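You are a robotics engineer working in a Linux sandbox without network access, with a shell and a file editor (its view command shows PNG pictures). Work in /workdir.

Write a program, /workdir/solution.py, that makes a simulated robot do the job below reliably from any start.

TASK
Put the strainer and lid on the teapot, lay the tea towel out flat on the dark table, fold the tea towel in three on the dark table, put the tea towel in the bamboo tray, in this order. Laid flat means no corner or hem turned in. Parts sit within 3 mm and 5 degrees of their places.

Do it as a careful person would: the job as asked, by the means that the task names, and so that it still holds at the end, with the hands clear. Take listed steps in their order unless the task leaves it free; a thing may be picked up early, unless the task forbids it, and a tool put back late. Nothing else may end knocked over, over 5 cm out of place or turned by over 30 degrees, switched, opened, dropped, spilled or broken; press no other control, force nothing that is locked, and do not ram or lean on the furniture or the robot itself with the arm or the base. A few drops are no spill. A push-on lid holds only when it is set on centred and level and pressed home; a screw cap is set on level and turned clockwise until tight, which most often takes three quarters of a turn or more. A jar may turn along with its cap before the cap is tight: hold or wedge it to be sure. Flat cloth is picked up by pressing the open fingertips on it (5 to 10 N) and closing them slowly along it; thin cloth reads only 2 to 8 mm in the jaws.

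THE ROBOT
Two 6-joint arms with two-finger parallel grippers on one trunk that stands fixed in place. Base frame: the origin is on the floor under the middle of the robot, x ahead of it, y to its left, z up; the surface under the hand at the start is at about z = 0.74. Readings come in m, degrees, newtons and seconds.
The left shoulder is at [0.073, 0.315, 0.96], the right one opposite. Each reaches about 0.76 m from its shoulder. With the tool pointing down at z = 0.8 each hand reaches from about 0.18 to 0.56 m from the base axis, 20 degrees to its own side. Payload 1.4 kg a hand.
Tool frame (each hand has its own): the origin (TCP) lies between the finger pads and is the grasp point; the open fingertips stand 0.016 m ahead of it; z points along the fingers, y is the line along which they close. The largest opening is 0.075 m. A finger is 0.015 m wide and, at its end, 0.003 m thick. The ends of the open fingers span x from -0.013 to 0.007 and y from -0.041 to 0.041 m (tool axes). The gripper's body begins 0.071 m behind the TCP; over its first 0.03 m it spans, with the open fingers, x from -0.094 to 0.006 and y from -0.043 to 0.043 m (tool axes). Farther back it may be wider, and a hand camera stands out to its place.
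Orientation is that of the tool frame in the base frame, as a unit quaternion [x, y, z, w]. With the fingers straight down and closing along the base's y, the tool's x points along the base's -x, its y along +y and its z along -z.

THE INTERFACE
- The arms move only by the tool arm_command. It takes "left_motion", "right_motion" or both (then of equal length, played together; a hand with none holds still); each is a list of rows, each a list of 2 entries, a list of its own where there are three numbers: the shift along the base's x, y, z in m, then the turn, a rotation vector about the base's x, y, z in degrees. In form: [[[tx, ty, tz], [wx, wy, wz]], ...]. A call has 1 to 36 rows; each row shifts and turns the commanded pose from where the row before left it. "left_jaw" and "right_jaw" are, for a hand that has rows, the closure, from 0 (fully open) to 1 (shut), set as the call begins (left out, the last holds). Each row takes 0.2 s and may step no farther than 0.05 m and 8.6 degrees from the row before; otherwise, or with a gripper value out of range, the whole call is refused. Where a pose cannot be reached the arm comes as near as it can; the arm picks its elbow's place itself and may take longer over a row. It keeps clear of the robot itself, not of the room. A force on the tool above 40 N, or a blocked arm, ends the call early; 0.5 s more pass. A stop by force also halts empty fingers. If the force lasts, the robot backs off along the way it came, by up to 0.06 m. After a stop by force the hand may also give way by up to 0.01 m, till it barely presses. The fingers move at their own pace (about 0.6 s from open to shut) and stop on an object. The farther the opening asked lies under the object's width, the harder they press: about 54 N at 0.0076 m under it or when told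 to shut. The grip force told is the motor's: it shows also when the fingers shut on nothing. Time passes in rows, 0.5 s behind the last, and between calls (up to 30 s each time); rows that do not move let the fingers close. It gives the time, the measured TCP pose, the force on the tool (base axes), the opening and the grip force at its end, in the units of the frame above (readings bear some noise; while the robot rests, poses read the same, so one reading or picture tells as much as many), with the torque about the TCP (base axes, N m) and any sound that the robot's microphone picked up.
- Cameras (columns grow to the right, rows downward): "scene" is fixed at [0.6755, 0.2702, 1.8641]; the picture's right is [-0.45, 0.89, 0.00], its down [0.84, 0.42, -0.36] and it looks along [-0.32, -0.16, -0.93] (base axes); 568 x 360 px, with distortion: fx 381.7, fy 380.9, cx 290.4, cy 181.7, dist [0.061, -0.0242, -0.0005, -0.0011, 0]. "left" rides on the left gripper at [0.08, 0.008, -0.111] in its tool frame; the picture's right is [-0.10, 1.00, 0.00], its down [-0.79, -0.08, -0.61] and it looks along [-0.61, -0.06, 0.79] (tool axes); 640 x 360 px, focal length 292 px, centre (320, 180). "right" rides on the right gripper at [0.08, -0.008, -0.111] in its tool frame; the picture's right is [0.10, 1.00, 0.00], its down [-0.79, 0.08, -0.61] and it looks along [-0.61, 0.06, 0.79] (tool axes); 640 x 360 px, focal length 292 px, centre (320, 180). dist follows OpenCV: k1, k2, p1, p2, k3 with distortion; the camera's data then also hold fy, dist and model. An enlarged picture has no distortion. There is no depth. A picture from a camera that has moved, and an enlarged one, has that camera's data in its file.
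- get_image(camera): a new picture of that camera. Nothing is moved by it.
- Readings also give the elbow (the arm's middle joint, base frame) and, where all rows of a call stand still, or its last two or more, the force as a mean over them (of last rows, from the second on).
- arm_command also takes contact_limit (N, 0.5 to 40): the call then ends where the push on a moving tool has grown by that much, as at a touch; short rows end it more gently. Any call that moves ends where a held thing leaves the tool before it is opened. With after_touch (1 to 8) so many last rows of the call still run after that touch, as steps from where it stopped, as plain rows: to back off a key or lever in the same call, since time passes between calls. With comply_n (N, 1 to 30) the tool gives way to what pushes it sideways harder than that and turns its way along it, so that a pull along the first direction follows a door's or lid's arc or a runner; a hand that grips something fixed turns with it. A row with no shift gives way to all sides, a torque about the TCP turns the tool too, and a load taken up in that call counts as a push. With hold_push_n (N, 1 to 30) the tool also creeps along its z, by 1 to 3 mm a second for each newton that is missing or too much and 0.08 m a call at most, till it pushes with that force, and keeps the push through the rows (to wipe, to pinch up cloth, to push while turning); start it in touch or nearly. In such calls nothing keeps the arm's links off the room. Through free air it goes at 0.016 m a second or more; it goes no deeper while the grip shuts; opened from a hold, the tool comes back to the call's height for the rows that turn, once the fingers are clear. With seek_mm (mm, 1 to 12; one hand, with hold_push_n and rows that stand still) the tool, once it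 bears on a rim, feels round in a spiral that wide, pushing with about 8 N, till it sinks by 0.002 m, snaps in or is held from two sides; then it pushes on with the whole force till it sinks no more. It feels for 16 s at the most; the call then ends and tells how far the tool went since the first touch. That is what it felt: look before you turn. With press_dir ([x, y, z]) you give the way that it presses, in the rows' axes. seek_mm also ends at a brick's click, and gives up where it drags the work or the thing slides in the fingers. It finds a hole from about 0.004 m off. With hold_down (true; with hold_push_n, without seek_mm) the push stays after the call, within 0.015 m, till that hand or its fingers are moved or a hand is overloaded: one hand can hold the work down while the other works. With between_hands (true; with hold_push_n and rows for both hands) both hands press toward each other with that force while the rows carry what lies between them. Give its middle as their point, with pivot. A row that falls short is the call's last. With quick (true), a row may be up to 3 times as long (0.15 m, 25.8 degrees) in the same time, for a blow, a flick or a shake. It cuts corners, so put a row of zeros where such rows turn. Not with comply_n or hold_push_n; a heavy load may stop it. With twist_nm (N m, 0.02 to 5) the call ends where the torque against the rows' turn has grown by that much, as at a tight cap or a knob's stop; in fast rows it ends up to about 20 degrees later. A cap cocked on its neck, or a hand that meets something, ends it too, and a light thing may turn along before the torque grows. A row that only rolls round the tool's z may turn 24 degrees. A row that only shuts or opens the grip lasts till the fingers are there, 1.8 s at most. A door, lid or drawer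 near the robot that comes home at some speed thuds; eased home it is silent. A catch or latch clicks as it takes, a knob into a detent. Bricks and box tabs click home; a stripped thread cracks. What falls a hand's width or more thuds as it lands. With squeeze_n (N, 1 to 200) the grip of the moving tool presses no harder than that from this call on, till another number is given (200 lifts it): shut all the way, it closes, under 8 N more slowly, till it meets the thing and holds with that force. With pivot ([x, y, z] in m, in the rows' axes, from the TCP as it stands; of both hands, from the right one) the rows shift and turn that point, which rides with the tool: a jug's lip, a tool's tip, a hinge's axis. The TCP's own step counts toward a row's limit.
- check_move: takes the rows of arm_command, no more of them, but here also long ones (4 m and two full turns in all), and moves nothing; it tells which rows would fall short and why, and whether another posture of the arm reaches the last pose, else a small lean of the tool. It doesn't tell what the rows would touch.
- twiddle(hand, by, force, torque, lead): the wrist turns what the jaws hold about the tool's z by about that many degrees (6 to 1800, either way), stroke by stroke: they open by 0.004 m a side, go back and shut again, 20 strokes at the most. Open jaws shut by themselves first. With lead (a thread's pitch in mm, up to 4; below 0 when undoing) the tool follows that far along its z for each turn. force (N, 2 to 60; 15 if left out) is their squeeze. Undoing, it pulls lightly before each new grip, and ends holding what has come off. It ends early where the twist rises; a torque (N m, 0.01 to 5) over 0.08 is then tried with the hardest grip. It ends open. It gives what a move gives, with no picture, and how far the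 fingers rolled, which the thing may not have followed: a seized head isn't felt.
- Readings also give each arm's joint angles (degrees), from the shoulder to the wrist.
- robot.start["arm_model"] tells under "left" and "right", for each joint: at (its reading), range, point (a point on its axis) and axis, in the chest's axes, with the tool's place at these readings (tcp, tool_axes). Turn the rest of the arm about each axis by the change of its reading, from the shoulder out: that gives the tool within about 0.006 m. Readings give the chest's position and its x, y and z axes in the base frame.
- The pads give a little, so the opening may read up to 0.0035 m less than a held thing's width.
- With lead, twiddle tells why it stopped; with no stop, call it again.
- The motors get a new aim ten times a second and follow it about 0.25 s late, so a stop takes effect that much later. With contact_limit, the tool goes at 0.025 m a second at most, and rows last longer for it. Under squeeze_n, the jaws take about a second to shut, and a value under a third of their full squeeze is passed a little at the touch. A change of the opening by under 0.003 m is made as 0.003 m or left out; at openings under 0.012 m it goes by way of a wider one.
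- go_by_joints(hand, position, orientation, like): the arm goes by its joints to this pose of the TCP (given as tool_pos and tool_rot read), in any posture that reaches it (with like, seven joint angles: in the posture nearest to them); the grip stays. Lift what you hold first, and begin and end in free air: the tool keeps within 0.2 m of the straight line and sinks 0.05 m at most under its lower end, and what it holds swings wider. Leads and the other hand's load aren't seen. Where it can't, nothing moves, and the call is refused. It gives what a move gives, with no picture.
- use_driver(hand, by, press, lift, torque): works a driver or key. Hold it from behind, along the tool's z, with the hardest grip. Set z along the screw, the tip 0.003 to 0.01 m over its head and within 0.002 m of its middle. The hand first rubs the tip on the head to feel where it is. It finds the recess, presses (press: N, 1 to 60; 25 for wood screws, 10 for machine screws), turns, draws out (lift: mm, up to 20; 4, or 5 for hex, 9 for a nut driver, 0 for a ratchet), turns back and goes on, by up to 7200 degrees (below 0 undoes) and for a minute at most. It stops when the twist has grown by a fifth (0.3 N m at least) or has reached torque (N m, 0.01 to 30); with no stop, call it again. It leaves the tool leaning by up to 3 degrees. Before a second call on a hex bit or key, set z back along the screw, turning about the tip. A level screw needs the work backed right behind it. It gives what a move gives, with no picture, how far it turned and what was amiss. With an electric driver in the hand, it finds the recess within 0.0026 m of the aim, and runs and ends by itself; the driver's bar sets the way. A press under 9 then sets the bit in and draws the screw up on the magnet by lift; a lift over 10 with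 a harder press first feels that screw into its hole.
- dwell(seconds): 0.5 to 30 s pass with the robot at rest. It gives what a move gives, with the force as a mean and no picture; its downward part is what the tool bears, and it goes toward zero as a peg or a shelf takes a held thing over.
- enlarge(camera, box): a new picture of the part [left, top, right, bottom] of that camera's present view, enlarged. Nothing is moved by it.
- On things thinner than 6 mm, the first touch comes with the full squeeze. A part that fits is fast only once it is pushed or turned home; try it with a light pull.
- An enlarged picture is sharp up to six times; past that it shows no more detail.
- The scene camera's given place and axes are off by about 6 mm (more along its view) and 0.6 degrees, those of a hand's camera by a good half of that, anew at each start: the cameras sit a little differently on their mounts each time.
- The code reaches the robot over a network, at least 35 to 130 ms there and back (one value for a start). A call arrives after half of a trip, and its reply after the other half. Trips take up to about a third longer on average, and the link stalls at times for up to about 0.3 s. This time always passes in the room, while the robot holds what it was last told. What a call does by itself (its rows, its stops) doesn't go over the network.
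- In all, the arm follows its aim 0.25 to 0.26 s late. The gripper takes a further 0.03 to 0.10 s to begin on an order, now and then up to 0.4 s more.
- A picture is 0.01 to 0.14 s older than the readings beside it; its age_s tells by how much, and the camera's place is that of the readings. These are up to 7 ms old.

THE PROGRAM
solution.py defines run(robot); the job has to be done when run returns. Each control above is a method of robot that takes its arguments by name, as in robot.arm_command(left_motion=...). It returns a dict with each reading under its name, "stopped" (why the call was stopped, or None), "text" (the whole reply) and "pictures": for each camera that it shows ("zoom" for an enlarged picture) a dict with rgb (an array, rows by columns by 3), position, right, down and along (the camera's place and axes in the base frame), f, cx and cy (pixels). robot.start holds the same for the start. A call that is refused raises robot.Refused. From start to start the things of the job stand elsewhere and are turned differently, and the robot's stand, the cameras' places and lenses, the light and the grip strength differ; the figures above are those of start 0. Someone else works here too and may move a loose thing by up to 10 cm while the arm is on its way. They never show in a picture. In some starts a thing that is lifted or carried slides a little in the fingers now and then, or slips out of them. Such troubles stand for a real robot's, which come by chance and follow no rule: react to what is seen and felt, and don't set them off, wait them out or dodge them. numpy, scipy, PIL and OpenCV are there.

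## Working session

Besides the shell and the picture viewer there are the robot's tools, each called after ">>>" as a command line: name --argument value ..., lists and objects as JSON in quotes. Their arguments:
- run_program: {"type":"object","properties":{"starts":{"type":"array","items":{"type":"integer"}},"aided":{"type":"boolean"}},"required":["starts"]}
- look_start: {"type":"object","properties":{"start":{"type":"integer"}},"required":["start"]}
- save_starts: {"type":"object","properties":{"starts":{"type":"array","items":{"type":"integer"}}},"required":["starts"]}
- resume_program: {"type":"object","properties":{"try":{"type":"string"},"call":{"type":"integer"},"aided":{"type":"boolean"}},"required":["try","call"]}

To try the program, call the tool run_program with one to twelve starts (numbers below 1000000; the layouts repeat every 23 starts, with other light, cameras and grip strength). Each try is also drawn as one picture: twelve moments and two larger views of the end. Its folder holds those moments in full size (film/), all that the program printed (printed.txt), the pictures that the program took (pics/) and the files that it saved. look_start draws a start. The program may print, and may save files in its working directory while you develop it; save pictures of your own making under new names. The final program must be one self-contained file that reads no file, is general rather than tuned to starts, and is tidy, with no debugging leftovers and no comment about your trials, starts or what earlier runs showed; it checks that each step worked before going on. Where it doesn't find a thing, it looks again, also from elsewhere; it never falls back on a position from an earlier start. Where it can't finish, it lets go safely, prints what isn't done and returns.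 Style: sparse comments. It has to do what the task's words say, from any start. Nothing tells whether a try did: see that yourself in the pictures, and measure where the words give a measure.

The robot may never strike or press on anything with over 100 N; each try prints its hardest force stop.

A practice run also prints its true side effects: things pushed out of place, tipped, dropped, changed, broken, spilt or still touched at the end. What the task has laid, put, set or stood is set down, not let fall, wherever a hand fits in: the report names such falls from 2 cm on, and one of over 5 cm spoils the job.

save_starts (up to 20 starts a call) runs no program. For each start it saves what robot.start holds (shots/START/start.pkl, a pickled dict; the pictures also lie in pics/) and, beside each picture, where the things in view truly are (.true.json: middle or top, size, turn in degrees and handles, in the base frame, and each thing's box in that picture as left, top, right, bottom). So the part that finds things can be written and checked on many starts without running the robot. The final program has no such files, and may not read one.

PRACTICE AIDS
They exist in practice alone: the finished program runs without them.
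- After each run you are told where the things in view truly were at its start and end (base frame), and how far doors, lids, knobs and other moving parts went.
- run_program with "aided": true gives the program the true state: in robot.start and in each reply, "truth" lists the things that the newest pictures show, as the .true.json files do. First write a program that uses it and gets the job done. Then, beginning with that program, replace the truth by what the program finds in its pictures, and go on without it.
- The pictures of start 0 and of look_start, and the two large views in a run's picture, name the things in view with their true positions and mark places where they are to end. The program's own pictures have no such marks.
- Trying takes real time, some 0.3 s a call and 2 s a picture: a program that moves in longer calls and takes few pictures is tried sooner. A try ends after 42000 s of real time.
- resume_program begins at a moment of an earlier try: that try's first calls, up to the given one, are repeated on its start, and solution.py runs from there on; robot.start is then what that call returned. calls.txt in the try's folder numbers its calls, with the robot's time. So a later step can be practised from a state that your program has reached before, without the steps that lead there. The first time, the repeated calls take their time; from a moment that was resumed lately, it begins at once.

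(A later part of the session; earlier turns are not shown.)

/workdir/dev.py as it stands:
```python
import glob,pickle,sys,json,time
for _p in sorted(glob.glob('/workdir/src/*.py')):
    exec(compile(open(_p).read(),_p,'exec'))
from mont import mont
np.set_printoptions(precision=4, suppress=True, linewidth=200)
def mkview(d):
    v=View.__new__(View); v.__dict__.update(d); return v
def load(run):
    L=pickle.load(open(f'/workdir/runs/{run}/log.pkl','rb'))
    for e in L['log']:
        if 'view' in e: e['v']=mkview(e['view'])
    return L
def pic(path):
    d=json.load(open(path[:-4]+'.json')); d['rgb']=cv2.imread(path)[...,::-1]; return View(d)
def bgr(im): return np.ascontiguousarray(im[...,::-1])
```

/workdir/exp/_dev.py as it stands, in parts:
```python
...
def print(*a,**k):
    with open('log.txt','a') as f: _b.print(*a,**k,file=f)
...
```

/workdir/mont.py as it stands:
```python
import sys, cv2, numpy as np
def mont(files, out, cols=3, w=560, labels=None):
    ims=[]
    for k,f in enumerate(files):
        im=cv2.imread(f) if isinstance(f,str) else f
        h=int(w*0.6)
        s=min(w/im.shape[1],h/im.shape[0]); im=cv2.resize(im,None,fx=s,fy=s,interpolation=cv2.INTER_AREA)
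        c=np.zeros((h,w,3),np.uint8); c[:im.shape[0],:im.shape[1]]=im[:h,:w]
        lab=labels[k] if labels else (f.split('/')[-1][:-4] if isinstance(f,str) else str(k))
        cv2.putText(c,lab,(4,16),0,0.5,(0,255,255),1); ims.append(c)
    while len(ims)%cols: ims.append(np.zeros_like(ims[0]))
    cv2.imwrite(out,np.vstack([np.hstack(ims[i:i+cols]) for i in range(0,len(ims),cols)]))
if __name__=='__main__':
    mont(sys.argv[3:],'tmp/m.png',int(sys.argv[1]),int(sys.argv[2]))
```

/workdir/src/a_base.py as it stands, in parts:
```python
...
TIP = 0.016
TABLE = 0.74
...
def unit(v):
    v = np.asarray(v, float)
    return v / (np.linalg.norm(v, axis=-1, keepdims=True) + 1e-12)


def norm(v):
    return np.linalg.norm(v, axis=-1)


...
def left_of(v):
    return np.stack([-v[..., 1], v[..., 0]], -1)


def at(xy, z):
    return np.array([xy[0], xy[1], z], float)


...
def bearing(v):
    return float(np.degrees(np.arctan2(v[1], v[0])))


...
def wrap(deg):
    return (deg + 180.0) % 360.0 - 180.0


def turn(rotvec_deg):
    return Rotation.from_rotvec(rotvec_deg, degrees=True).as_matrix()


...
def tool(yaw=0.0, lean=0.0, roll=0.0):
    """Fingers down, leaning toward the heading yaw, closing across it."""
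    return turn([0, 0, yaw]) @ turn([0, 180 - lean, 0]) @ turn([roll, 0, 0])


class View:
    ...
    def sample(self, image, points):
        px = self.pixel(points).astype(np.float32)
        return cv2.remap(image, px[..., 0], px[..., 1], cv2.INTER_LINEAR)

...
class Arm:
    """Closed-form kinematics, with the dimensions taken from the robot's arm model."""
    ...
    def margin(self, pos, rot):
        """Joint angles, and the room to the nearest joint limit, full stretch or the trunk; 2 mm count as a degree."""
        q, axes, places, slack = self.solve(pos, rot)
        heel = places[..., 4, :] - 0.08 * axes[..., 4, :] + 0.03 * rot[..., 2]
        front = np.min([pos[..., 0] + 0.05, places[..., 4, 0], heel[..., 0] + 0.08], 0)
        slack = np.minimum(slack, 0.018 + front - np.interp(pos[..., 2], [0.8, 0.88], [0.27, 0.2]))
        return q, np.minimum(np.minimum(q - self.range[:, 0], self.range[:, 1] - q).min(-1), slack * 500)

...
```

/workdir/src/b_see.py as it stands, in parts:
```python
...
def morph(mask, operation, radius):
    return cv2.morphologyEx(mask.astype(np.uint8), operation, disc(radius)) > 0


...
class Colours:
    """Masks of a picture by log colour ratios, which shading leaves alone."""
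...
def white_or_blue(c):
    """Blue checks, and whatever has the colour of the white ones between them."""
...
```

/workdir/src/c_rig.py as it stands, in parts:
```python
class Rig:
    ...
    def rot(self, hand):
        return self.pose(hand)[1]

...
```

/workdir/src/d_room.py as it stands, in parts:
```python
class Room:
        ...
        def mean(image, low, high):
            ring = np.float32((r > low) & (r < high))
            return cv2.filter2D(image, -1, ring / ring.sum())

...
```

```bash
cd /workdir && cat sheet.py t37.py | head -80; ls runs | tail -14; cat runs/019_start239/log.txt | grep -v find | tail -90 | cut -c1-220
```

```text
# python3 sheet.py RUNNO starts... : ortho views (robot at bottom, +y left) with picks; env W (px), C (columns), R (a:b looks)
from dev import *
import os
def ortho(e,cell):
    mid=(e['room']['ends'].mean() if 'room' in e else 0)
    G=Grid((0.17,mid-.55),(0.8,mid+.33),cell); im=bgr(e['v'].sample(e['v'].rgb,G.points(0.743))).copy()
    ix=lambda p:tuple(int(round(a)) for a in G.index(p)[::-1])
    for h,c in e.get('pick',{}).items(): cv2.circle(im,ix(c[0]+c[1]*0.015),int(0.016/cell),(0,0,255) if h=='right' else (0,255,0),2)
    return np.ascontiguousarray(im[::-1,::-1])
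def crop(e,W):
    t=e.get('truth'); v=e['v']; c=v.point(np.array(v.rgb.shape[1::-1])/2,TABLE)[:2]
    G=Grid(c-[.26,.29],c+[.26,.29],.58/W); im=bgr(v.sample(v.rgb,G.points(0.743))).copy(); ix=lambda p:tuple(int(round(a)) for a in G.index(p)[::-1])
    for h,k in e.get('pick',{}).items(): cv2.circle(im,ix(k[0]+k[1]*0.015),int(0.018/G.cell),(0,0,255) if h=='right' else (0,255,0),2)
    return cv2.resize(np.ascontiguousarray(im[::-1,::-1]),(W,int(W*.9)))
if __name__=='__main__':
    run=sys.argv[1]; rows=[]; W=int(os.environ.get('W',170)); C=int(os.environ.get('C',11)); R=slice(*[int(x) if x else None for x in os.environ.get('R',':').split(':')])
    for s in sys.argv[2:]:
        ims=[]
        for i,e in list(enumerate(e for e in load(f'{run}_start{s}')['log'] if e['tag']=='look'))[R]:
            im=crop(e,W); t=e.get('truth'); did=''.join(w[0] if w!='free_corner' else 'C' for w in e.get('did','').split()).replace('lt','t')
            cv2.putText(im,f"{s}.{i} {t['lies_open'] if t else ''} {did}",(3,12),0,0.42,(0,255,255),1); ims.append(im)
        for i in range(0,len(ims),C): rows.append(np.hstack((ims[i:i+C]+[0*ims[0]]*C)[:C]))
    cv2.imwrite('tmp/m.png',np.vstack(rows))
from dev import *
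D=pickle.load(open('tmp/pinch_019.pkl','rb'))
def tile(e):
    G=Grid(e['press'][:2]-.045,e['press'][:2]+.045,.0006); v=mkview(e['view']); s=mkview(e['scene']); P=G.points(TABLE+.002)
    im=bgr(v.sample(v.rgb,P)).copy(); im=np.clip(im*1.3,0,255).astype(np.uint8)
    m=s.sample(white_or_blue(Colours(s.rgb,.6)).astype(np.float32),P)>.5
    cv2.drawContours(im,cv2.findContours(m.astype(np.uint8),cv2.RETR_EXTERNAL,cv2.CHAIN_APPROX_NONE)[0],-1,(0,255,255),1)
    rot=e['pose'][1]; y=unit(rot[:2,1]); x=-left_of(y)
    for sg in(1,-1):
        a,b=[tuple(G.index(e['press'][:2]+sg*.02*y+t*x)[::-1].round().astype(int)) for t in(-.006,.006)]; cv2.line(im,a,b,(0,0,255) if e['w']<.8 else (0,200,0),3)
    im=np.ascontiguousarray(im[::-1,::-1]); cv2.putText(im,f"{e['run'][-3:]}.{e['look']}{e['hand'][0]} {e['w']}{'' if e['learned'] else ' x'}",(2,12),0,.4,(255,255,255),1); return im
miss=[e for e in D if e['w']<.8 and not e['stop']]; ok=[e for e in D if e['w']>=.8 and e['pick'][3]][::2][:48-len(miss)+12]
ims=[tile(e) for e in miss+ok]; ims+=[0*ims[0]]*(-len(ims)%12)
cv2.imwrite('tmp/m.png',np.vstack([np.hstack(ims[i:i+12]) for i in range(0,len(ims),12)]))
018_start93
018_start96
019_start230
019_start231
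019_start233
019_start234
019_start235
019_start237
019_start239
019_start242
019_start245
019_start249
019_start250
019_start251
LOOK 0 t=78 real=481 call=76 area=0.023 box=[0.264 0.142] faults=None 
    truth [[0.382, 0.016, 0.741], [0.395, -0.081, 0.741], [0.566, -0.156, 0.744], [0.476, -0.155, 0.765]] open 0.19 top 0.803
   choose -> {'r': (array([ 0.57, -0.15]), 0.46, False)} t 78.3
    SHUT r z=0.737 F=9 lean=13 open=38 w=2.4 
   lay -> None t 104.4
   trail_out -> None t 104.4
LOOK 1 t=107 real=735 call=90 area=0.046 box=[0.443 0.149] faults=None 
    truth [[0.331, 0.134, 0.741], [0.402, -0.024, 0.741], [0.437, -0.293, 0.757], [0.369, -0.158, 0.741]] open 0.38 top 0.781
   choose -> {'l': (array([0.34, 0.14]), 1.0, True), 'r': (array([ 0.41, -0.3 ]), 0.8, False)} t 107.3
    SHUT l z=0.739 F=12 lean=0 open=37 w=2.0 
    SHUT r z=0.742 F=17 lean=2 open=38 w=3.1 
   stretch -> 0.445 t 123.7
   lay -> None t 133.0
LOOK 2 t=138 real=1015 call=107 area=0.071 box=[0.478 0.241] faults=None 
    truth [[0.305, 0.17, 0.755], [0.536, -0.005, 0.741], [0.347, -0.309, 0.752], [0.493, -0.192, 0.741]] open 0.58 top 0.78
   choose -> {'l': (array([0.32, 0.18]), 0.8, False), 'r': (array([ 0.5 , -0.19]), 1.0, True)} t 137.7
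    SHUT l z=0.737 F=10 lean=0 open=37 w=1.7 
    SHUT r z=0.735 F=10 lean=1 open=37 w=0.0 
LOOK 3 t=159 real=1118 call=118 area=0.070 box=[0.475 0.243] faults=None 
    truth [[0.299, 0.165, 0.751], [0.536, -0.005, 0.741], [0.355, -0.312, 0.753], [0.499, -0.193, 0.741]] open 0.57 top 0.78
   choose -> {'l': (array([0.31, 0.17]), 0.8, False), 'r': (array([0.55, 0.  ]), 0.99, True)} t 158.8
    SHUT l z=0.738 F=10 lean=11 open=37 w=2.0 
    SHUT r z=0.741 F=9 lean=24 open=37 w=0.0 
LOOK 4 t=181 real=1266 call=129 area=0.069 box=[0.478 0.238] faults=None 
    truth [[0.316, 0.168, 0.754], [0.539, -0.014, 0.741], [0.356, -0.313, 0.751], [0.501, -0.192, 0.741]] open 0.57 top 0.781
   choose -> {'l': (array([0.33, 0.18]), 0.8, False), 'r': (array([ 0.51, -0.19]), 1.0, True)} t 180.7
    SHUT l z=0.738 F=11 lean=0 open=37 w=1.7 
    SHUT r z=0.736 F=8 lean=1 open=37 w=2.4 
   stretch -> 0.398 t 202.4
   lay -> None t 212.2
LOOK 5 t=216 real=1525 call=148 area=0.049 box=[0.429 0.225] faults=None 
    truth [[0.304, 0.187, 0.742], [0.449, -0.061, 0.748], [0.517, -0.244, 0.741], [0.335, -0.222, 0.742]] open 0.41 top 0.769
   choose -> {'l': (array([0.31, 0.19]), 0.8, False), 'r': (array([ 0.46, -0.06]), 0.72, True)} t 216.0
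    SHUT l z=0.739 F=14 lean=11 open=37 w=2.0 
    SHUT r z=0.737 F=11 lean=1 open=38 w=2.4 
   stretch -> 0.261 t 236.4
   cast -> None t 245.6
LOOK 6 t=250 real=1837 call=167 area=0.107 box=[0.386 0.298] faults=None 
    truth [[0.287, 0.139, 0.745], [0.277, -0.145, 0.75], [0.643, -0.142, 0.741], [0.623, 0.154, 0.741]] open 0.87 top 0.762
   choose -> {'l': (array([0.3 , 0.15]), 0.8, False), 'r': (array([ 0.28, -0.14]), 0.8, False)} t 249.6
    SHUT l z=0.738 F=14 lean=1 open=37 w=2.0 
    SHUT r z=0.740 F=21 lean=21 open=38 w=1.0 
   stretch -> 0.27 t 265.1
   cast -> None t 273.9
LOOK 7 t=278 real=2052 call=186 area=0.116 box=[0.4   0.303] faults=2 ready
    truth [[0.241, 0.134, 0.743], [0.275, -0.156, 0.742], [0.656, -0.113, 0.741], [0.589, 0.173, 0.741]] open 0.94 top 0.756
   choose -> {'l': (array([0.25, 0.14]), 1.0, True), 'r': (array([ 0.28, -0.15]), 1.0, True)} t 277.7
    SHUT l z=0.739 F=8 lean=10 open=37 w=2.0 
    SHUT r z=0.737 F=13 lean=11 open=38 w=1.7 
   stretch -> 0.276 t 293.3
   cast -> None t 302.0
LOOK 8 t=306 real=2276 call=205 area=0.117 box=[0.4   0.303] faults=2 ready
    truth [[0.274, 0.133, 0.746], [0.28, -0.156, 0.741], [0.659, -0.158, 0.741], [0.655, 0.139, 0.741]] open 0.93 top 0.75
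   choose -> {'l': (array([0.28, 0.14]), 1.0, True), 'r': (array([ 0.29, -0.15]), 0.97, True)} t 305.9
    SHUT l z=0.739 F=13 lean=10 open=38 w=1.7 
    SHUT r z=0.737 F=9 lean=11 open=38 w=1.4 
   stretch -> 0.275 t 321.1
   cast -> None t 329.4
LOOK 9 t=333 real=2469 call=224 area=0.118 box=[0.414 0.301] faults=1 ready
    truth [[0.277, 0.136, 0.748], [0.281, -0.155, 0.744], [0.65, -0.153, 0.741], [0.689, 0.141, 0.741]] open 0.96 top 0.756
    SHUT r z=0.742 F=10 lean=45 open=37 w=1.7 
   free_corner -> None t 348.1
LOOK 10 t=352 real=2591 call=235 area=0.115 box=[0.416 0.299] faults=1 ready
    truth [[0.279, 0.129, 0.746], [0.296, -0.166, 0.743], [0.651, -0.158, 0.741], [0.694, 0.132, 0.741]] open 0.94 top 0.762
    SHUT r z=0.742 F=9 lean=46 open=38 w=2.7 
   free_corner -> None t 371.3
LOOK 11 t=375 real=2741 call=246 area=0.114 box=[0.416 0.299] faults=1 ready
    truth [[0.28, 0.125, 0.745], [0.303, -0.17, 0.743], [0.652, -0.155, 0.742], [0.695, 0.133, 0.741]] open 0.93 top 0.758
   choose -> {'l': (array([0.29, 0.13]), 1.0, True), 'r': (array([ 0.31, -0.16]), 1.0, True)} t 375.4
    SHUT l z=0.738 F=17 lean=11 open=37 w=1.7 
    SHUT r z=0.737 F=13 lean=11 open=37 w=1.7 
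   stretch -> 0.276 t 390.4
   cast -> None t 400.1
Traceback (most recent call last):
  File "solution.py", line 1629, in run
    try: f(robot)
         ~^^^^^^^
  File "solution.py", line 1639, in run
    _run(robot); print('DONE')
    ~~~~^^^^^^^
  File "solution.py", line 1539, in run
    towel.finish(1500)
    ~~~~~~~~~~~~^^^^^^
  File "solution.py", line 1634, in <lambda>
    f=Towel.finish; Towel.finish=lambda T,s:f(T,seconds)
                                            ~^^^^^^^^^^^
  File "solution.py", line 1525, in finish
    raise Failure(f"the tea towel is not {stage}")
<run_path>.Failure: the tea towel is not laid out flat
```

```bash
cd /workdir && W=330 C=5 R=5:12 python3 sheet.py 019 239 233 242
```

```text
(no output)
```

View /workdir/tmp/m.png

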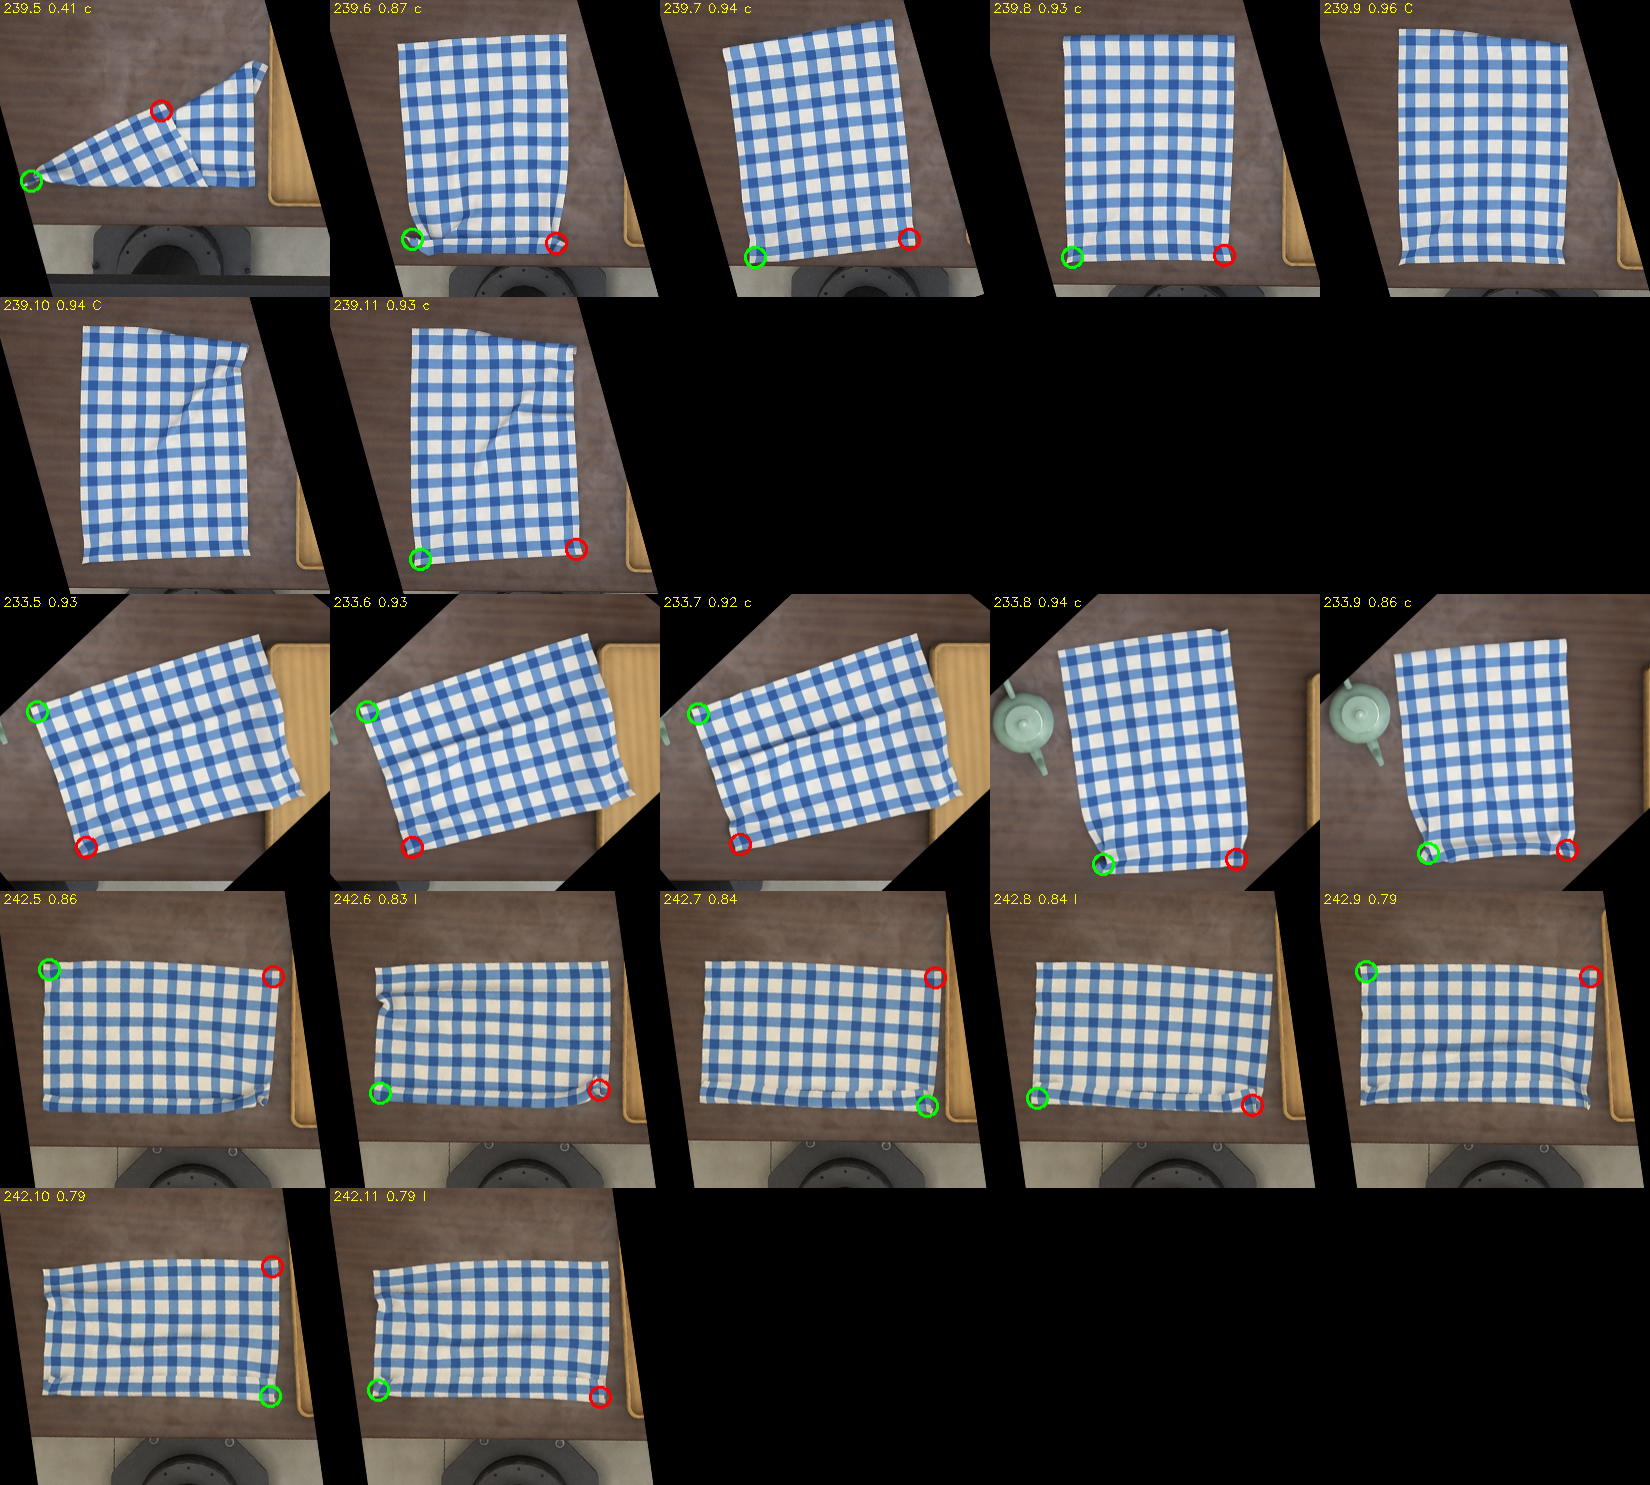

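```bash
cd /workdir && cat t36.py dev.py; python3 - <<'E'
import pickle
D=pickle.load(open('tmp/pinch_019.pkl','rb'))
print({k:(type(v).__name__) for k,v in D[0].items()})
E
```

```text
# replay sights of a run; pinch records with placed hover views -> tmp/pinch_RUN.pkl
from dev import *
import re
from multiprocessing import Pool
def one(r):
    d=f'runs/{r}/'; L=load(r); start=dict(L['start'])
    def raw(p):
        j=json.load(open(p[:-4]+'.json')); j['rgb']=cv2.imread(p)[...,::-1]; return j
    start['pictures']={c:raw(d+f'pics/000_{c}.png') for c in ('scene','left','right')}
    files=[p for p in sorted(glob.glob(d+'pics/*.png')) if '/000_' not in p]
    calls=[int(l.split()[0]) for l in open(d+'calls.txt') if l.split()[-1] in('get_image','enlarge')]
    M=[]
    for l in open(d+'moves.txt'):
        for m in re.finditer(r'\| (\w) tip=\[(.*?)\] lag=\[(.*?)\] z=\[(.*?)\] F=\[(.*?)\] w=([\d.-]+)/(-?\d+)',l): M.append((int(l.split()[0]),m[1],np.array(m[2].split(),float),float(m[6]),'STOP' in l))
    class R:
        def __init__(s): s.start=start
        def get_image(s,camera): return dict(pictures={camera:s.cur})
    rb=R(); rig=Rig(rb); shots={h:[] for h in HANDS}; out=[]; nz=0; looks=[e for e in L['log'] if e['tag']=='look']
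    for p,n in zip(files,calls):
        rb.cur=raw(p); h=p.split('_')[-1][:-4]
        if h=='zoom':
            nz+=1
            if nz<=6: rig.ground.add(View(rb.cur))
        elif h in HANDS:
            if len(shots[h])<3:
                shots[h].append((rig.picture(h),*rig.reading(h)))
                if len(shots[h])==3:
                    rig.fit_mount(h,shots[h])
                    for s in shots[h]: rig.learn(h,*s)
                continue
            k=len(rig.drift[h].poses); v=rig.sight(h); lk=[i for i,e in enumerate(looks) if e['call']<n]
            nxt=[m for m in M if m[0]>n and m[1]==h[0]][:3]
            if lk and len(nxt)==3 and h in looks[lk[-1]].get('pick',{}):
                e=looks[lk[-1]]; out.append(dict(run=r,look=lk[-1],hand=h,view=dict(v.__dict__),scene=e['view'],pose=rig.pose(h),learned=len(rig.drift[h].poses)>k,pick=e['pick'][h],press=nxt[1][2],w=nxt[2][3],stop=nxt[1][4] or nxt[2][4]))
    return out
if __name__=='__main__':
    rs=[r[5:] for r in sorted(glob.glob(f'runs/{sys.argv[1]}*'))]
    D=sum(Pool(2).map(one,rs),[]); pickle.dump(D,open(f'tmp/pinch_{sys.argv[1]}.pkl','wb')); print(len(D),sum(e['learned'] for e in D))
import glob,pickle,sys,json,time
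for _p in sorted(glob.glob('/workdir/src/*.py')):
    exec(compile(open(_p).read(),_p,'exec'))
from mont import mont
np.set_printoptions(precision=4, suppress=True, linewidth=200)
def mkview(d):
    v=View.__new__(View); v.__dict__.update(d); return v
def load(run):
    L=pickle.load(open(f'/workdir/runs/{run}/log.pkl','rb'))
    for e in L['log']:
        if 'view' in e: e['v']=mkview(e['view'])
    return L
def pic(path):
    d=json.load(open(path[:-4]+'.json')); d['rgb']=cv2.imread(path)[...,::-1]; return View(d)
def bgr(im): return np.ascontiguousarray(im[...,::-1])
{'run': 'str', 'look': 'int', 'hand': 'str', 'view': 'dict', 'scene': 'dict', 'pose': 'tuple', 'learned': 'bool', 'pick': 'tuple', 'press': 'ndarray', 'w': 'float', 'stop': 'bool'}
```

```bash
cd /workdir && cat > t38.py <<'E'
from dev import *
D=pickle.load(open('tmp/pinch_019.pkl','rb')); LL={}
rows=[]
for e in D:
    if e['stop']: continue
    if e['run'] not in LL: LL[e['run']]=[x for x in load(e['run'])['log'] if x['tag']=='look']
    t=LL[e['run']][e['look']]['truth']; C=np.array(t['own_corners']); tip,inw,trust,flat=e['pick']
    k=norm(C[:,:2]-tip).argmin()
    v=mkview(e['view']); rot=e['pose'][1]; y=unit(rot[:2,1]); x=-left_of(y)
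    c=Colours(v.rgb,.8); m=morph(white_or_blue(c),cv2.MORPH_CLOSE,2).astype(np.float32)
    cov=[]
    for sg in (1,-1):
        P=e['press'][:2]+sg*.02*y+np.linspace(-.006,.006,13)[:,None]*x
        cov.append(float(v.sample(m,np.c_[P,np.full(13,TABLE+.002)][None]).mean()))
    lean=np.degrees(np.arccos(-rot[2,2])); ask=abs(wrap(2*(bearing(y)-bearing(left_of(inw)))))/2
    rows.append((e['run'][-3:],e['look'],e['hand'][0],k,flat,round(float((e['press'][:2]-tip)@inw*1000)),round(float((e['press'][:2]-tip)@left_of(inw)*1000)),round(min(cov),1),round(max(cov),1),round(lean),round(ask),round(float(C[k,2]),3),e['w']))
for r in sorted([r for r in rows if r[4]],key=lambda r:(r[-1]>.8,r[3])): print(*r)
E
python3 t38.py | column -c 200
```

```text
bash: column: command not found
Exception ignored on flushing sys.stdout:
BrokenPipeError: [Errno 32] Broken pipe
```

```bash
cd /workdir && python3 t38.py | paste - - - | expand -t 56
```

```text
237 2 r 0 True 17 0 0.2 0.5 7 9 0.741 0.0               237 3 r 0 True 21 -1 0.6 0.7 6 7 0.741 0.0              230 4 r 1 True 15 -1 0.2 0.4 0 2 0.746 0.0
230 5 r 1 True 21 2 0.6 0.9 0 1 0.745 0.0               230 6 r 1 True 23 2 0.8 1.0 1 1 0.745 0.0               234 1 l 1 True 13 0 0.2 0.4 1 1 0.741 0.0
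234 2 l 1 True 18 0 0.3 0.4 0 4 0.741 0.0               234 6 l 1 True 22 0 0.8 0.9 1 1 0.742 0.0               237 2 l 1 True 16 0 0.0 1.0 58 49 0.742 0.0
237 3 l 1 True 18 0 1.0 1.0 57 36 0.742 0.0             239 3 r 1 True 16 -2 0.2 0.5 20 7 0.741 0.0             250 3 r 1 True 14 1 0.0 0.3 9 9 0.748 0.0
250 4 r 1 True 17 0 0.2 0.7 9 8 0.744 0.0               250 5 r 1 True 18 0 0.0 0.6 9 3 0.745 0.0               250 10 r 1 True 17 0 0.1 0.3 0 0 0.741 0.0
250 11 r 1 True 20 0 0.3 0.6 0 0 0.742 0.0              251 7 l 1 True 16 -2 0.0 0.6 29 2 0.741 0.4             251 8 l 1 True 17 -3 0.0 0.6 29 0 0.741 0.0
242 10 l 2 True 21 6 0.0 0.0 30 29 0.759 0.0            233 4 l 3 True 16 2 0.0 0.4 10 5 0.741 0.0              233 5 l 3 True 20 2 0.0 0.5 10 6 0.741 0.0
233 6 l 3 True 24 1 0.2 0.6 10 9 0.741 0.0              237 7 r 3 True 15 0 0.0 0.5 20 0 0.742 0.0              237 8 r 3 True 16 -2 0.1 0.2 10 3 0.741 0.0
237 9 r 3 True 23 -1 0.3 0.9 19 2 0.741 0.0             237 11 r 3 True 13 -2 0.0 0.1 19 2 0.741 0.0            239 2 r 3 True 16 1 0.0 0.6 1 1 0.741 0.0
242 2 r 3 True 18 2 0.0 0.9 19 4 0.741 0.0              242 3 r 3 True 20 -1 0.1 0.7 19 3 0.741 0.0             242 5 r 3 True 15 -2 0.2 0.4 12 2 0.741 0.0
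242 7 r 3 True 13 1 0.0 1.0 46 36 0.742 0.0             242 9 r 3 True 15 -1 0.1 0.4 12 4 0.742 0.0             242 10 r 3 True 25 7 0.0 0.0 78 62 0.742 0.0
251 1 r 3 True 17 0 0.5 0.7 0 2 0.741 0.0               251 4 r 3 True 25 1 1.0 1.0 11 2 0.745 0.0              230 2 l 0 True 13 0 0.0 0.0 1 1 0.741 2.2
233 0 r 0 True 16 -1 0.0 1.0 1 2 0.741 2.3              233 1 r 0 True 17 -1 0.0 0.4 0 1 0.747 1.8              234 8 r 0 True 15 -1 0.1 0.2 0 1 0.742 2.5
237 1 l 0 True 15 -2 0.0 0.1 30 3 0.741 1.4             237 7 l 0 True 15 -1 0.0 0.5 0 1 0.741 1.9              237 8 l 0 True 15 -1 0.0 0.1 0 2 0.741 2.6
237 10 l 0 True 15 -1 0.2 0.3 0 2 0.741 1.9             239 1 l 0 True 15 -1 0.1 0.2 0 2 0.741 2.0              239 7 l 0 True 15 0 0.0 0.0 10 3 0.743 2.0
239 8 l 0 True 14 -1 0.0 0.0 10 1 0.746 1.7             239 11 l 0 True 15 -1 0.0 0.0 10 1 0.745 1.7            242 5 l 0 True 15 -2 0.1 0.1 12 10 0.741 1.8
242 9 l 0 True 14 3 0.0 0.0 21 5 0.744 1.8              250 10 l 0 True 15 0 0.1 0.2 20 1 0.741 1.5             251 2 r 0 True 15 -1 0.0 0.6 1 2 0.754 2.5
233 2 r 1 True 16 -1 0.4 0.5 0 1 0.741 1.8              234 7 l 1 True 25 0 1.0 1.0 0 2 0.742 2.0               234 8 l 1 True 14 -4 0.0 0.0 10 2 0.747 1.7
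237 1 r 1 True 28 5 0.6 0.7 29 2 0.741 1.9              239 5 r 1 True 16 1 0.9 1.0 1 1 0.748 2.4               239 7 r 1 True 14 2 0.0 0.0 10 1 0.742 1.7
239 8 r 1 True 13 0 0.0 0.0 10 1 0.741 1.4              239 11 r 1 True 15 2 0.0 0.0 11 2 0.743 1.7             242 4 l 1 True 15 -1 0.5 0.5 20 3 0.754 2.2
242 8 l 1 True 14 -2 0.0 0.0 0 0 0.752 2.5              233 4 r 2 True 17 1 0.0 1.0 1 32 0.741 2.3              233 6 r 2 True 15 4 0.0 1.0 12 43 0.741 2.3
233 7 r 2 True 15 5 0.0 1.0 36 45 0.741 2.8             234 1 r 2 True 17 1 0.4 0.8 0 2 0.741 3.4               237 0 r 2 True 14 0 0.0 0.9 20 0 0.741 2.7
237 5 r 2 True 16 1 0.8 1.0 10 3 0.741 2.2              237 6 r 2 True 16 0 0.0 0.3 1 1 0.747 2.0               242 1 r 2 True 17 3 0.1 0.2 1 0 0.745 2.3
242 4 r 2 True 17 0 0.4 0.5 1 1 0.741 2.2               242 7 l 2 True 17 1 0.0 0.0 38 31 0.763 1.9             242 11 r 2 True 20 0 0.0 0.4 0 3 0.759 2.8
250 0 r 2 True 16 -1 0.1 0.3 1 1 0.741 2.4              250 7 r 2 True 13 0 0.0 0.0 1 1 0.749 1.5               251 3 l 2 True 17 -2 0.0 0.5 0 1 0.747 2.3
230 3 r 3 True 16 1 0.0 0.8 10 2 0.741 1.6              230 10 r 3 True 18 0 0.0 0.5 1 1 0.741 1.8              230 11 r 3 True 15 -1 0.0 0.0 0 0 0.744 3.0
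233 7 l 3 True 27 0 0.7 0.8 9 5 0.741 1.8               234 0 r 3 True 17 1 0.0 0.2 0 0 0.756 1.4               239 4 r 3 True 21 0 0.0 0.9 1 1 0.741 2.4
250 12 r 3 True 15 1 0.4 0.5 10 2 0.751 2.0             251 5 r 3 True 23 -1 0.4 1.0 10 2 0.743 2.1             251 11 r 3 True 13 -2 0.2 0.2 9 0 0.748 1.5
```

```bash
cd /workdir && ls *.py exp | tr '\n' ' '; grep -l -i "chain\|elastica\|verlet" *.py; which gcc cc g++ clang; python3 -c "import numba" ; grep -n "" runs/019_start239/moves.txt | sed -n '/t=27[89]/,/t=306/p' | cut -c1-260
```

```text
build.py dev.py ed.py mont.py sheet.py solution.py t1.py t10.py t11.py t12.py t13.py t14.py t15.py t16.py t17.py t18.py t19.py t2.py t20.py t21.py t22.py t23.py t24.py t25.py t26.py t27.py t28.py t29.py t3.py t30.py t31.py t32.py t33.py t34.py t35.py t36.py t37.py t38.py t4.py t5.py t6.py t7.py t8.py t9.py t_ik.py tags.py  exp: _dev.py e1.py e10.py e11.py e12.py e13.py e14.py e15.py e2.py e3.py e4.py e5.py e6.py e7.py e8.py e9.py solution.py
t37.py
112:184 t=278 n=15 | l tip=[0.204 0.533 0.96 ] lag=[-8.  0.  9.] z=[ 0.1 -0.  -1. ] F=[-2. -8. -5.] w=52.4/0 | r tip=[ 0.198 -0.538  0.967] lag=[-4.  4.  3.] z=[-0. -0. -1.] F=[-2.  2. -2.] w=52.7/0 
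113:187 t=283 n=15 | l tip=[0.262 0.132 0.861] lag=[ 0. -0. -2.] z=[ 0.1 -0.1 -1. ] F=[0. 0. 1.] w=37.1/0 | r tip=[ 0.293 -0.137  0.862] lag=[-0. -0. -2.] z=[ 0.1  0.1 -1. ] F=[-3. -1.  0.] w=37.7/0 
114:190 t=285 n=3 | l tip=[0.263 0.131 0.769] lag=[-1.  0. -0.] z=[ 0.1 -0.1 -1. ] F=[ 1. -1.  3.] w=37.1/0 | r tip=[ 0.292 -0.138  0.769] lag=[0. 0. 1.] z=[ 0.1  0.1 -1. ] F=[-0.  0.  2.] w=37.7/0 
115:191 t=286 n=3 | l tip=[0.262 0.133 0.739] lag=[ -7.   5. -12.] z=[ 0.1 -0.1 -1. ] F=[ 0. -0.  8.] w=37.1/0 | r tip=[ 0.29  -0.138  0.737] lag=[ -6.  -5. -10.] z=[ 0.1  0.1 -1. ] F=[ 2.  2. 13.] w=37.7/0  !!left hand out of reach, approached as far as the a
116:192 t=288 n=2 | l tip=[0.262 0.132 0.739] lag=[-0.  1.  1.] z=[ 0.1 -0.1 -1. ] F=[ 3. -2. 10.] w=2.0/44 | r tip=[ 0.289 -0.136  0.737] lag=[ 2. -2. -0.] z=[ 0.1  0.2 -1. ] F=[-0.  0. 11.] w=1.7/52 
117:193 t=291 n=10 | l tip=[0.382 0.125 1.147] lag=[ 8. -3. 12.] z=[ 0.6 -0.4 -0.7] F=[-2. -1.  1.] w=2.0/44 | r tip=[ 0.382 -0.127  1.148] lag=[ 8.  5. 12.] z=[ 0.6  0.4 -0.7] F=[-5. -2. -9.] w=1.7/50 
118:194 t=292 n=1 | l tip=[0.384 0.138 1.148] lag=[-1.  5. -1.] z=[ 0.6 -0.4 -0.7] F=[ 2. -4.  3.] w=2.0/44 | r tip=[ 0.382 -0.138  1.149] lag=[-0. -6. -1.] z=[ 0.6  0.4 -0.7] F=[2. 4. 4.] w=1.7/51 
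119:195 t=292 n=1 | l tip=[0.381 0.143 1.15 ] lag=[ 1. 18. -3.] z=[ 0.6 -0.5 -0.6] F=[ 1. -7.  2.] w=2.0/44 | r tip=[ 0.38  -0.142  1.152] lag=[  1. -19.  -4.] z=[ 0.6  0.5 -0.6] F=[1. 6. 5.] w=1.7/51 
120:196 t=293 n=1 | l tip=[0.382 0.138 1.151] lag=[ 1.  6. -3.] z=[ 0.6 -0.4 -0.6] F=[-4.  2. -8.] w=2.0/44 | r tip=[ 0.38  -0.138  1.15 ] lag=[ 1. -7. -2.] z=[ 0.6  0.5 -0.7] F=[-1. -0. -2.] w=1.7/51 
121:197 t=294 n=1 | l tip=[0.372 0.139 1.158] lag=[-2. -1.  1.] z=[ 0.7 -0.4 -0.7] F=[ 2. -2.  0.] w=2.0/44 | r tip=[ 0.372 -0.138  1.158] lag=[-2.  0.  2.] z=[ 0.6  0.4 -0.7] F=[-0.  3.  0.] w=1.7/51 
122:199 t=298 n=6 | l tip=[0.491 0.139 0.832] lag=[-1. -0.  7.] z=[ 0.1 -0.1 -1. ] F=[ 6. -4. -2.] w=2.0/44 | r tip=[ 0.493 -0.139  0.831] lag=[-3.  1.  8.] z=[ 0.1  0.1 -1. ] F=[ 3.  1. -2.] w=1.7/50 
123:200 t=300 n=6 | l tip=[0.298 0.137 0.75 ] lag=[-9.  1. -2.] z=[-0.3 -0.2 -0.9] F=[ 5. -2. -1.] w=2.0/43 | r tip=[ 0.298 -0.136  0.748] lag=[-8. -2. -1.] z=[-0.4  0.2 -0.9] F=[2. 1. 1.] w=1.7/51 
124:201 t=301 n=1 | l tip=[0.294 0.138 0.752] lag=[-4.  0. -4.] z=[-0.4 -0.2 -0.9] F=[ 1. -1.  2.] w=52.4/0 | r tip=[ 0.292 -0.142  0.748] lag=[-2.  4. -0.] z=[-0.4  0.2 -0.9] F=[-2.  0.  1.] w=53.0/0 
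125:202 t=302 n=2 | l tip=[0.29  0.145 0.795] lag=[ 4. -7.  7.] z=[-0.4 -0.2 -0.9] F=[-0. -0. -2.] w=52.7/0 | r tip=[ 0.291 -0.144  0.795] lag=[2. 1. 3.] z=[-0.4  0.2 -0.9] F=[ 5.  3. -2.] w=53.0/0 
126:203 t=306 n=16 | l tip=[0.192 0.541 0.964] lag=[ 2. -8.  5.] z=[-0. -0. -1.] F=[ 2.  1. -0.] w=52.7/0 | r tip=[ 0.195 -0.536  0.967] lag=[-0.  2.  3.] z=[-0.  0. -1.] F=[-1.  1. -1.] w=53.0/0 which: no gcc in (/usr/local/sbin:/usr/local/bin:/usr/sbin:/usr/bin:/sbin:/bin)
which: no cc in (/usr/local/sbin:/usr/local/bin:/usr/sbin:/usr/bin:/sbin:/bin)
which: no g++ in (/usr/local/sbin:/usr/local/bin:/usr/sbin:/usr/bin:/sbin:/bin)
which: no clang in (/usr/local/sbin:/usr/local/bin:/usr/sbin:/usr/bin:/sbin:/bin)
Traceback (most recent call last):
  File "<string>", line 1, in <module>
    import numba
ModuleNotFoundError: No module named 'numba'
```

```bash
cd /workdir && sed -n '186,204p' runs/019_start239/calls.txt; cat t34.py; python3 - <<'E'
from dev import *
for s in range(23):
    j=json.load(open(glob.glob(f'shots/{s}/pics/*scene.true.json')[0]))
    T={t['name']:t for t in (j if isinstance(j,list) else j['things'])}
    if s==0: print(T.keys()); print(T['tea towel']); print([v for k,v in T.items() if 'table' in k])
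    g=lambda n:[v for k,v in T.items() if n in k][0]
    c=lambda t:np.round(t.get('centre',t.get('top')),3)[:2]
    print(s,'pot',c(T['teapot']),T['teapot'].get('turn'),'tray',c(g('tray')),g('tray').get('turn'),'towel',c(T['tea towel']))
E
```

```text
186 278.4 s enlarge
187 282.8 s arm_command
188 282.8 s get_image
189 283.3 s get_image
190 285.1 s arm_command
191 286.2 s arm_command
192 288.0 s arm_command
193 290.9 s arm_command
194 291.6 s arm_command
195 292.5 s arm_command
196 293.3 s arm_command
197 294.1 s arm_command
198 295.5 s dwell
199 297.8 s arm_command
200 299.7 s arm_command
201 300.9 s arm_command
202 302.0 s arm_command
203 305.9 s arm_command
204 306.0 s get_image
# dry run of the whole program with faked fits and logged towel views
from t12 import *
import os
src=open('solution.py').read().replace("with open('log.txt','a') as f: _b.print(*a,**k,file=f)","_b.print(*a,**k)").replace("'log.pkl'","'tmp/log.pkl'").replace("'moves.txt'","'tmp/moves.txt'")
g={}; exec(compile(src,'solution.py','exec'),g)
st=pickle.load(open(f'shots/{sys.argv[1]}/start.pkl','rb')); start.update(st); start['stopped']=None; start['text']=''; start.pop('truth',0)
class F2(Fake):
    def arm_command(s,**a):
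        import io,contextlib
        o=io.StringIO()
        with contextlib.redirect_stdout(o): r=Fake.arm_command(s,**a)
        for l in o.getvalue().splitlines():
            if float(l.split()[-1])<2: print('   !!',l)
        for h in HANDS:
            if h+'_jaw' in a: r[h+'_gripper_width']=max(.075*(1-a[h+'_jaw']),.008); r[h+'_gripper_force']=0
        r['t']=r['t']+.2*len(a.get('left_motion') or a['right_motion'])+.6
        return r
f=F2(); f.arms={h:Arm(start['arm_model'][h],np.array(start['chest position'])) for h in HANDS}
g['Rig'].learn=lambda *a,**k:None
def ff(s,v,m,a=UP,**k):
    if s in(g['POT'],g['FLANGE'],g['BELLY'],g['LID'],g['STRAINER']): return g['Fit'](1,m,a)
g['Round'].find=ff
g['Teapot'].holds=lambda s,p:True
if len(sys.argv)>2: g['Teapot'].place=lambda s,p:s.room.lift(p.name)
pic_=g['Rig'].picture
def pc(rig,c,b=None):
    l=dict(rig.latest); v=pic_(rig,c,b); rig.latest=l; return v
g['Rig'].picture=pc
seq=[('010_start9',i) for i in (0,2,4,6,8,11)]+[('011_start9',i) for i in (17,24)]+[('015_start9',1),('015_start9',9),('015_start9',15),('016_start9',6),('016_start9',13)]
if len(sys.argv)>2:
    seq=[('011_start9',24),('015_start9',1),('016_start9',6),('016_start9',13),('016_start9',13)]
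    g['Shape'].faults=lambda s:[] if s.area>.12 else None; g['Towel'].lies_ready=lambda T,s:True; g['Towel'].folded=lambda T,s:s.area<.045; g['Towel'].stowed=lambda T,s:len(seq)<2
def look(T):
    r,i=seq.pop(0); v=load(r)['log'][i]['v']; t=time.time(); s=g['Shape'](v,Grid([.15,-.65],[.85,.35],.001)); fl=s.faults()
    print('LOOK',r,i,round(s.area,3),np.round(s.box()[2:],3),fl and len(fl),T.folded(s),T.stowed(s),'cpu',round(time.process_time())); g['_LOG'].append(dict(tag='look')); return s
g['Towel'].look=look
g['run'](f)
dict_keys(['teapot', 'tea strainer', 'teapot lid', 'tea towel', 'dark table', 'towel tray', 'bamboo tray'])
{'name': 'tea towel', 'centre': [0.385, -0.03, 0.76], 'corners': [[0.399, -0.177, 0.741], [0.403, 0.072, 0.741], [0.352, 0.092, 0.741], [0.372, -0.18, 0.748]], 'top_z': 0.812, 'own_corners': [[0.403, 0.072, 0.741], [0.347, 0.009, 0.741], [0.399, -0.177, 0.741], [0.389, -0.053, 0.796]], 'lies_open': 0.18, 'box': [199, 170, 282, 216]}
[{'name': 'dark table', 'top': [0.485, 0.05, 0.74], 'size': [1.28, 0.58], 'yaw': -90.0}]
0 pot [0.397 0.52 ] None tray [ 0.41 -0.31] None towel [ 0.385 -0.03 ]
1 pot [0.631 0.135] None tray [ 0.46 -0.46] None towel [ 0.547 -0.109]
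2 pot [0.479 0.326] None tray [ 0.46 -0.41] None towel [ 0.514 -0.111]
3 pot [0.515 0.146] None tray [ 0.41 -0.46] None towel [ 0.441 -0.167]
4 pot [0.627 0.152] None tray [ 0.41 -0.36] None towel [ 0.482 -0.056]
5 pot [0.444 0.345] None tray [ 0.41 -0.36] None towel [ 0.473 -0.055]
6 pot [0.551 0.25 ] None tray [ 0.41 -0.46] None towel [ 0.39  -0.185]
7 pot [0.58  0.322] None tray [ 0.51 -0.41] None towel [ 0.478 -0.124]
8 pot [0.55  0.223] None tray [ 0.51 -0.36] None towel [ 0.519 -0.048]
9 pot [0.554 0.346] None tray [ 0.46 -0.36] None towel [ 0.456 -0.075]
10 pot [0.448 0.303] None tray [ 0.41 -0.46] None towel [ 0.411 -0.105]
11 pot [0.397 0.25 ] None tray [ 0.46 -0.31] None towel [0.471 0.049]
12 pot [0.49  0.407] None tray [ 0.51 -0.31] None towel [0.615 0.039]
13 pot [0.596 0.303] None tray [ 0.46 -0.31] None towel [ 0.55  -0.004]
14 pot [0.555 0.221] None tray [ 0.46 -0.41] None towel [ 0.46 -0.1 ]
15 pot [0.602 0.08 ] None tray [ 0.46 -0.51] None towel [ 0.434 -0.233]
16 pot [0.521 0.321] None tray [ 0.41 -0.41] None towel [ 0.404 -0.073]
17 pot [0.545 0.22 ] None tray [ 0.51 -0.46] None towel [ 0.465 -0.115]
18 pot [0.59 0.46] None tray [ 0.51 -0.31] None towel [ 0.469 -0.008]
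19 pot [0.418 0.429] None tray [ 0.41 -0.36] None towel [0.484 0.036]
20 pot [0.388 0.026] None tray [ 0.41 -0.51] None towel [ 0.383 -0.236]
21 pot [0.468 0.095] None tray [ 0.51 -0.46] None towel [ 0.509 -0.153]
22 pot [0.57  0.304] None tray [ 0.51 -0.41] None towel [ 0.517 -0.042]
```

```bash
cd /workdir && cat > t39.py <<'E'
from dev import *
st=pickle.load(open('shots/0/start.pkl','rb')); A=Arm(st['arm_model']['left'],np.array(st['chest position']))
print(A.upper,A.fore,A.link,A.wrist,A.shoulder,A.base)
for z in (.745,.8,.9,1.0,1.1,1.15,1.2):
    out=[]
    for spin in (0,90,-90):
        best=(0,0)
        for lean in range(0,130,3):
            R=tool(0,lean)@turn([0,0,spin]); r=np.arange(.3,.85,.002); tip=np.c_[A.base[0]+r,0*r+A.base[1],0*r+z]
            q,m=A.margin(tip-TIP*R[:,2],np.broadcast_to(R,(len(r),3,3)))
            if (m>4).any(): best=max(best,(round(float(r[m>4].max()),3),lean))
        out.append(best)
    print(z,out)
for z in (.745,1.15):
  print(z,[(lean,round(float(max([r for r in np.arange(.2,.85,.004) if A.margin(at(A.base+[r,0],z)-TIP*tool(0,lean)[:,2],tool(0,lean))[1]>4],default=0)),3)) for lean in range(0,110,10)])
E
python3 t39.py
```

```text
0.2639794120760178 0.2522279128090307 0.07397812651910325 [-0.044  -0.     -0.1663] [0.02 0.96] [0.0602 0.3001]
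0.745 [(0.756, 87), (0.75, 78), (0.75, 78)]
0.8 [(0.77, 90), (0.764, 81), (0.764, 81)]
0.9 [(0.784, 99), (0.78, 87), (0.78, 87)]
1.0 [(0.786, 105), (0.78, 96), (0.78, 96)]
1.1 [(0.774, 114), (0.768, 105), (0.768, 105)]
1.15 [(0.764, 114), (0.758, 108), (0.758, 108)]
1.2 [(0.748, 123), (0.744, 108), (0.744, 108)]
0.745 [(0, 0.48), (10, 0.524), (20, 0.572), (30, 0.616), (40, 0.656), (50, 0.696), (60, 0.724), (70, 0.744), (80, 0.756), (90, 0.752), (100, 0.736)]
1.15 [(0, 0.0), (10, 0.0), (20, 0.0), (30, 0.0), (40, 0.444), (50, 0.512), (60, 0.58), (70, 0.64), (80, 0.688), (90, 0.724), (100, 0.748)]
```

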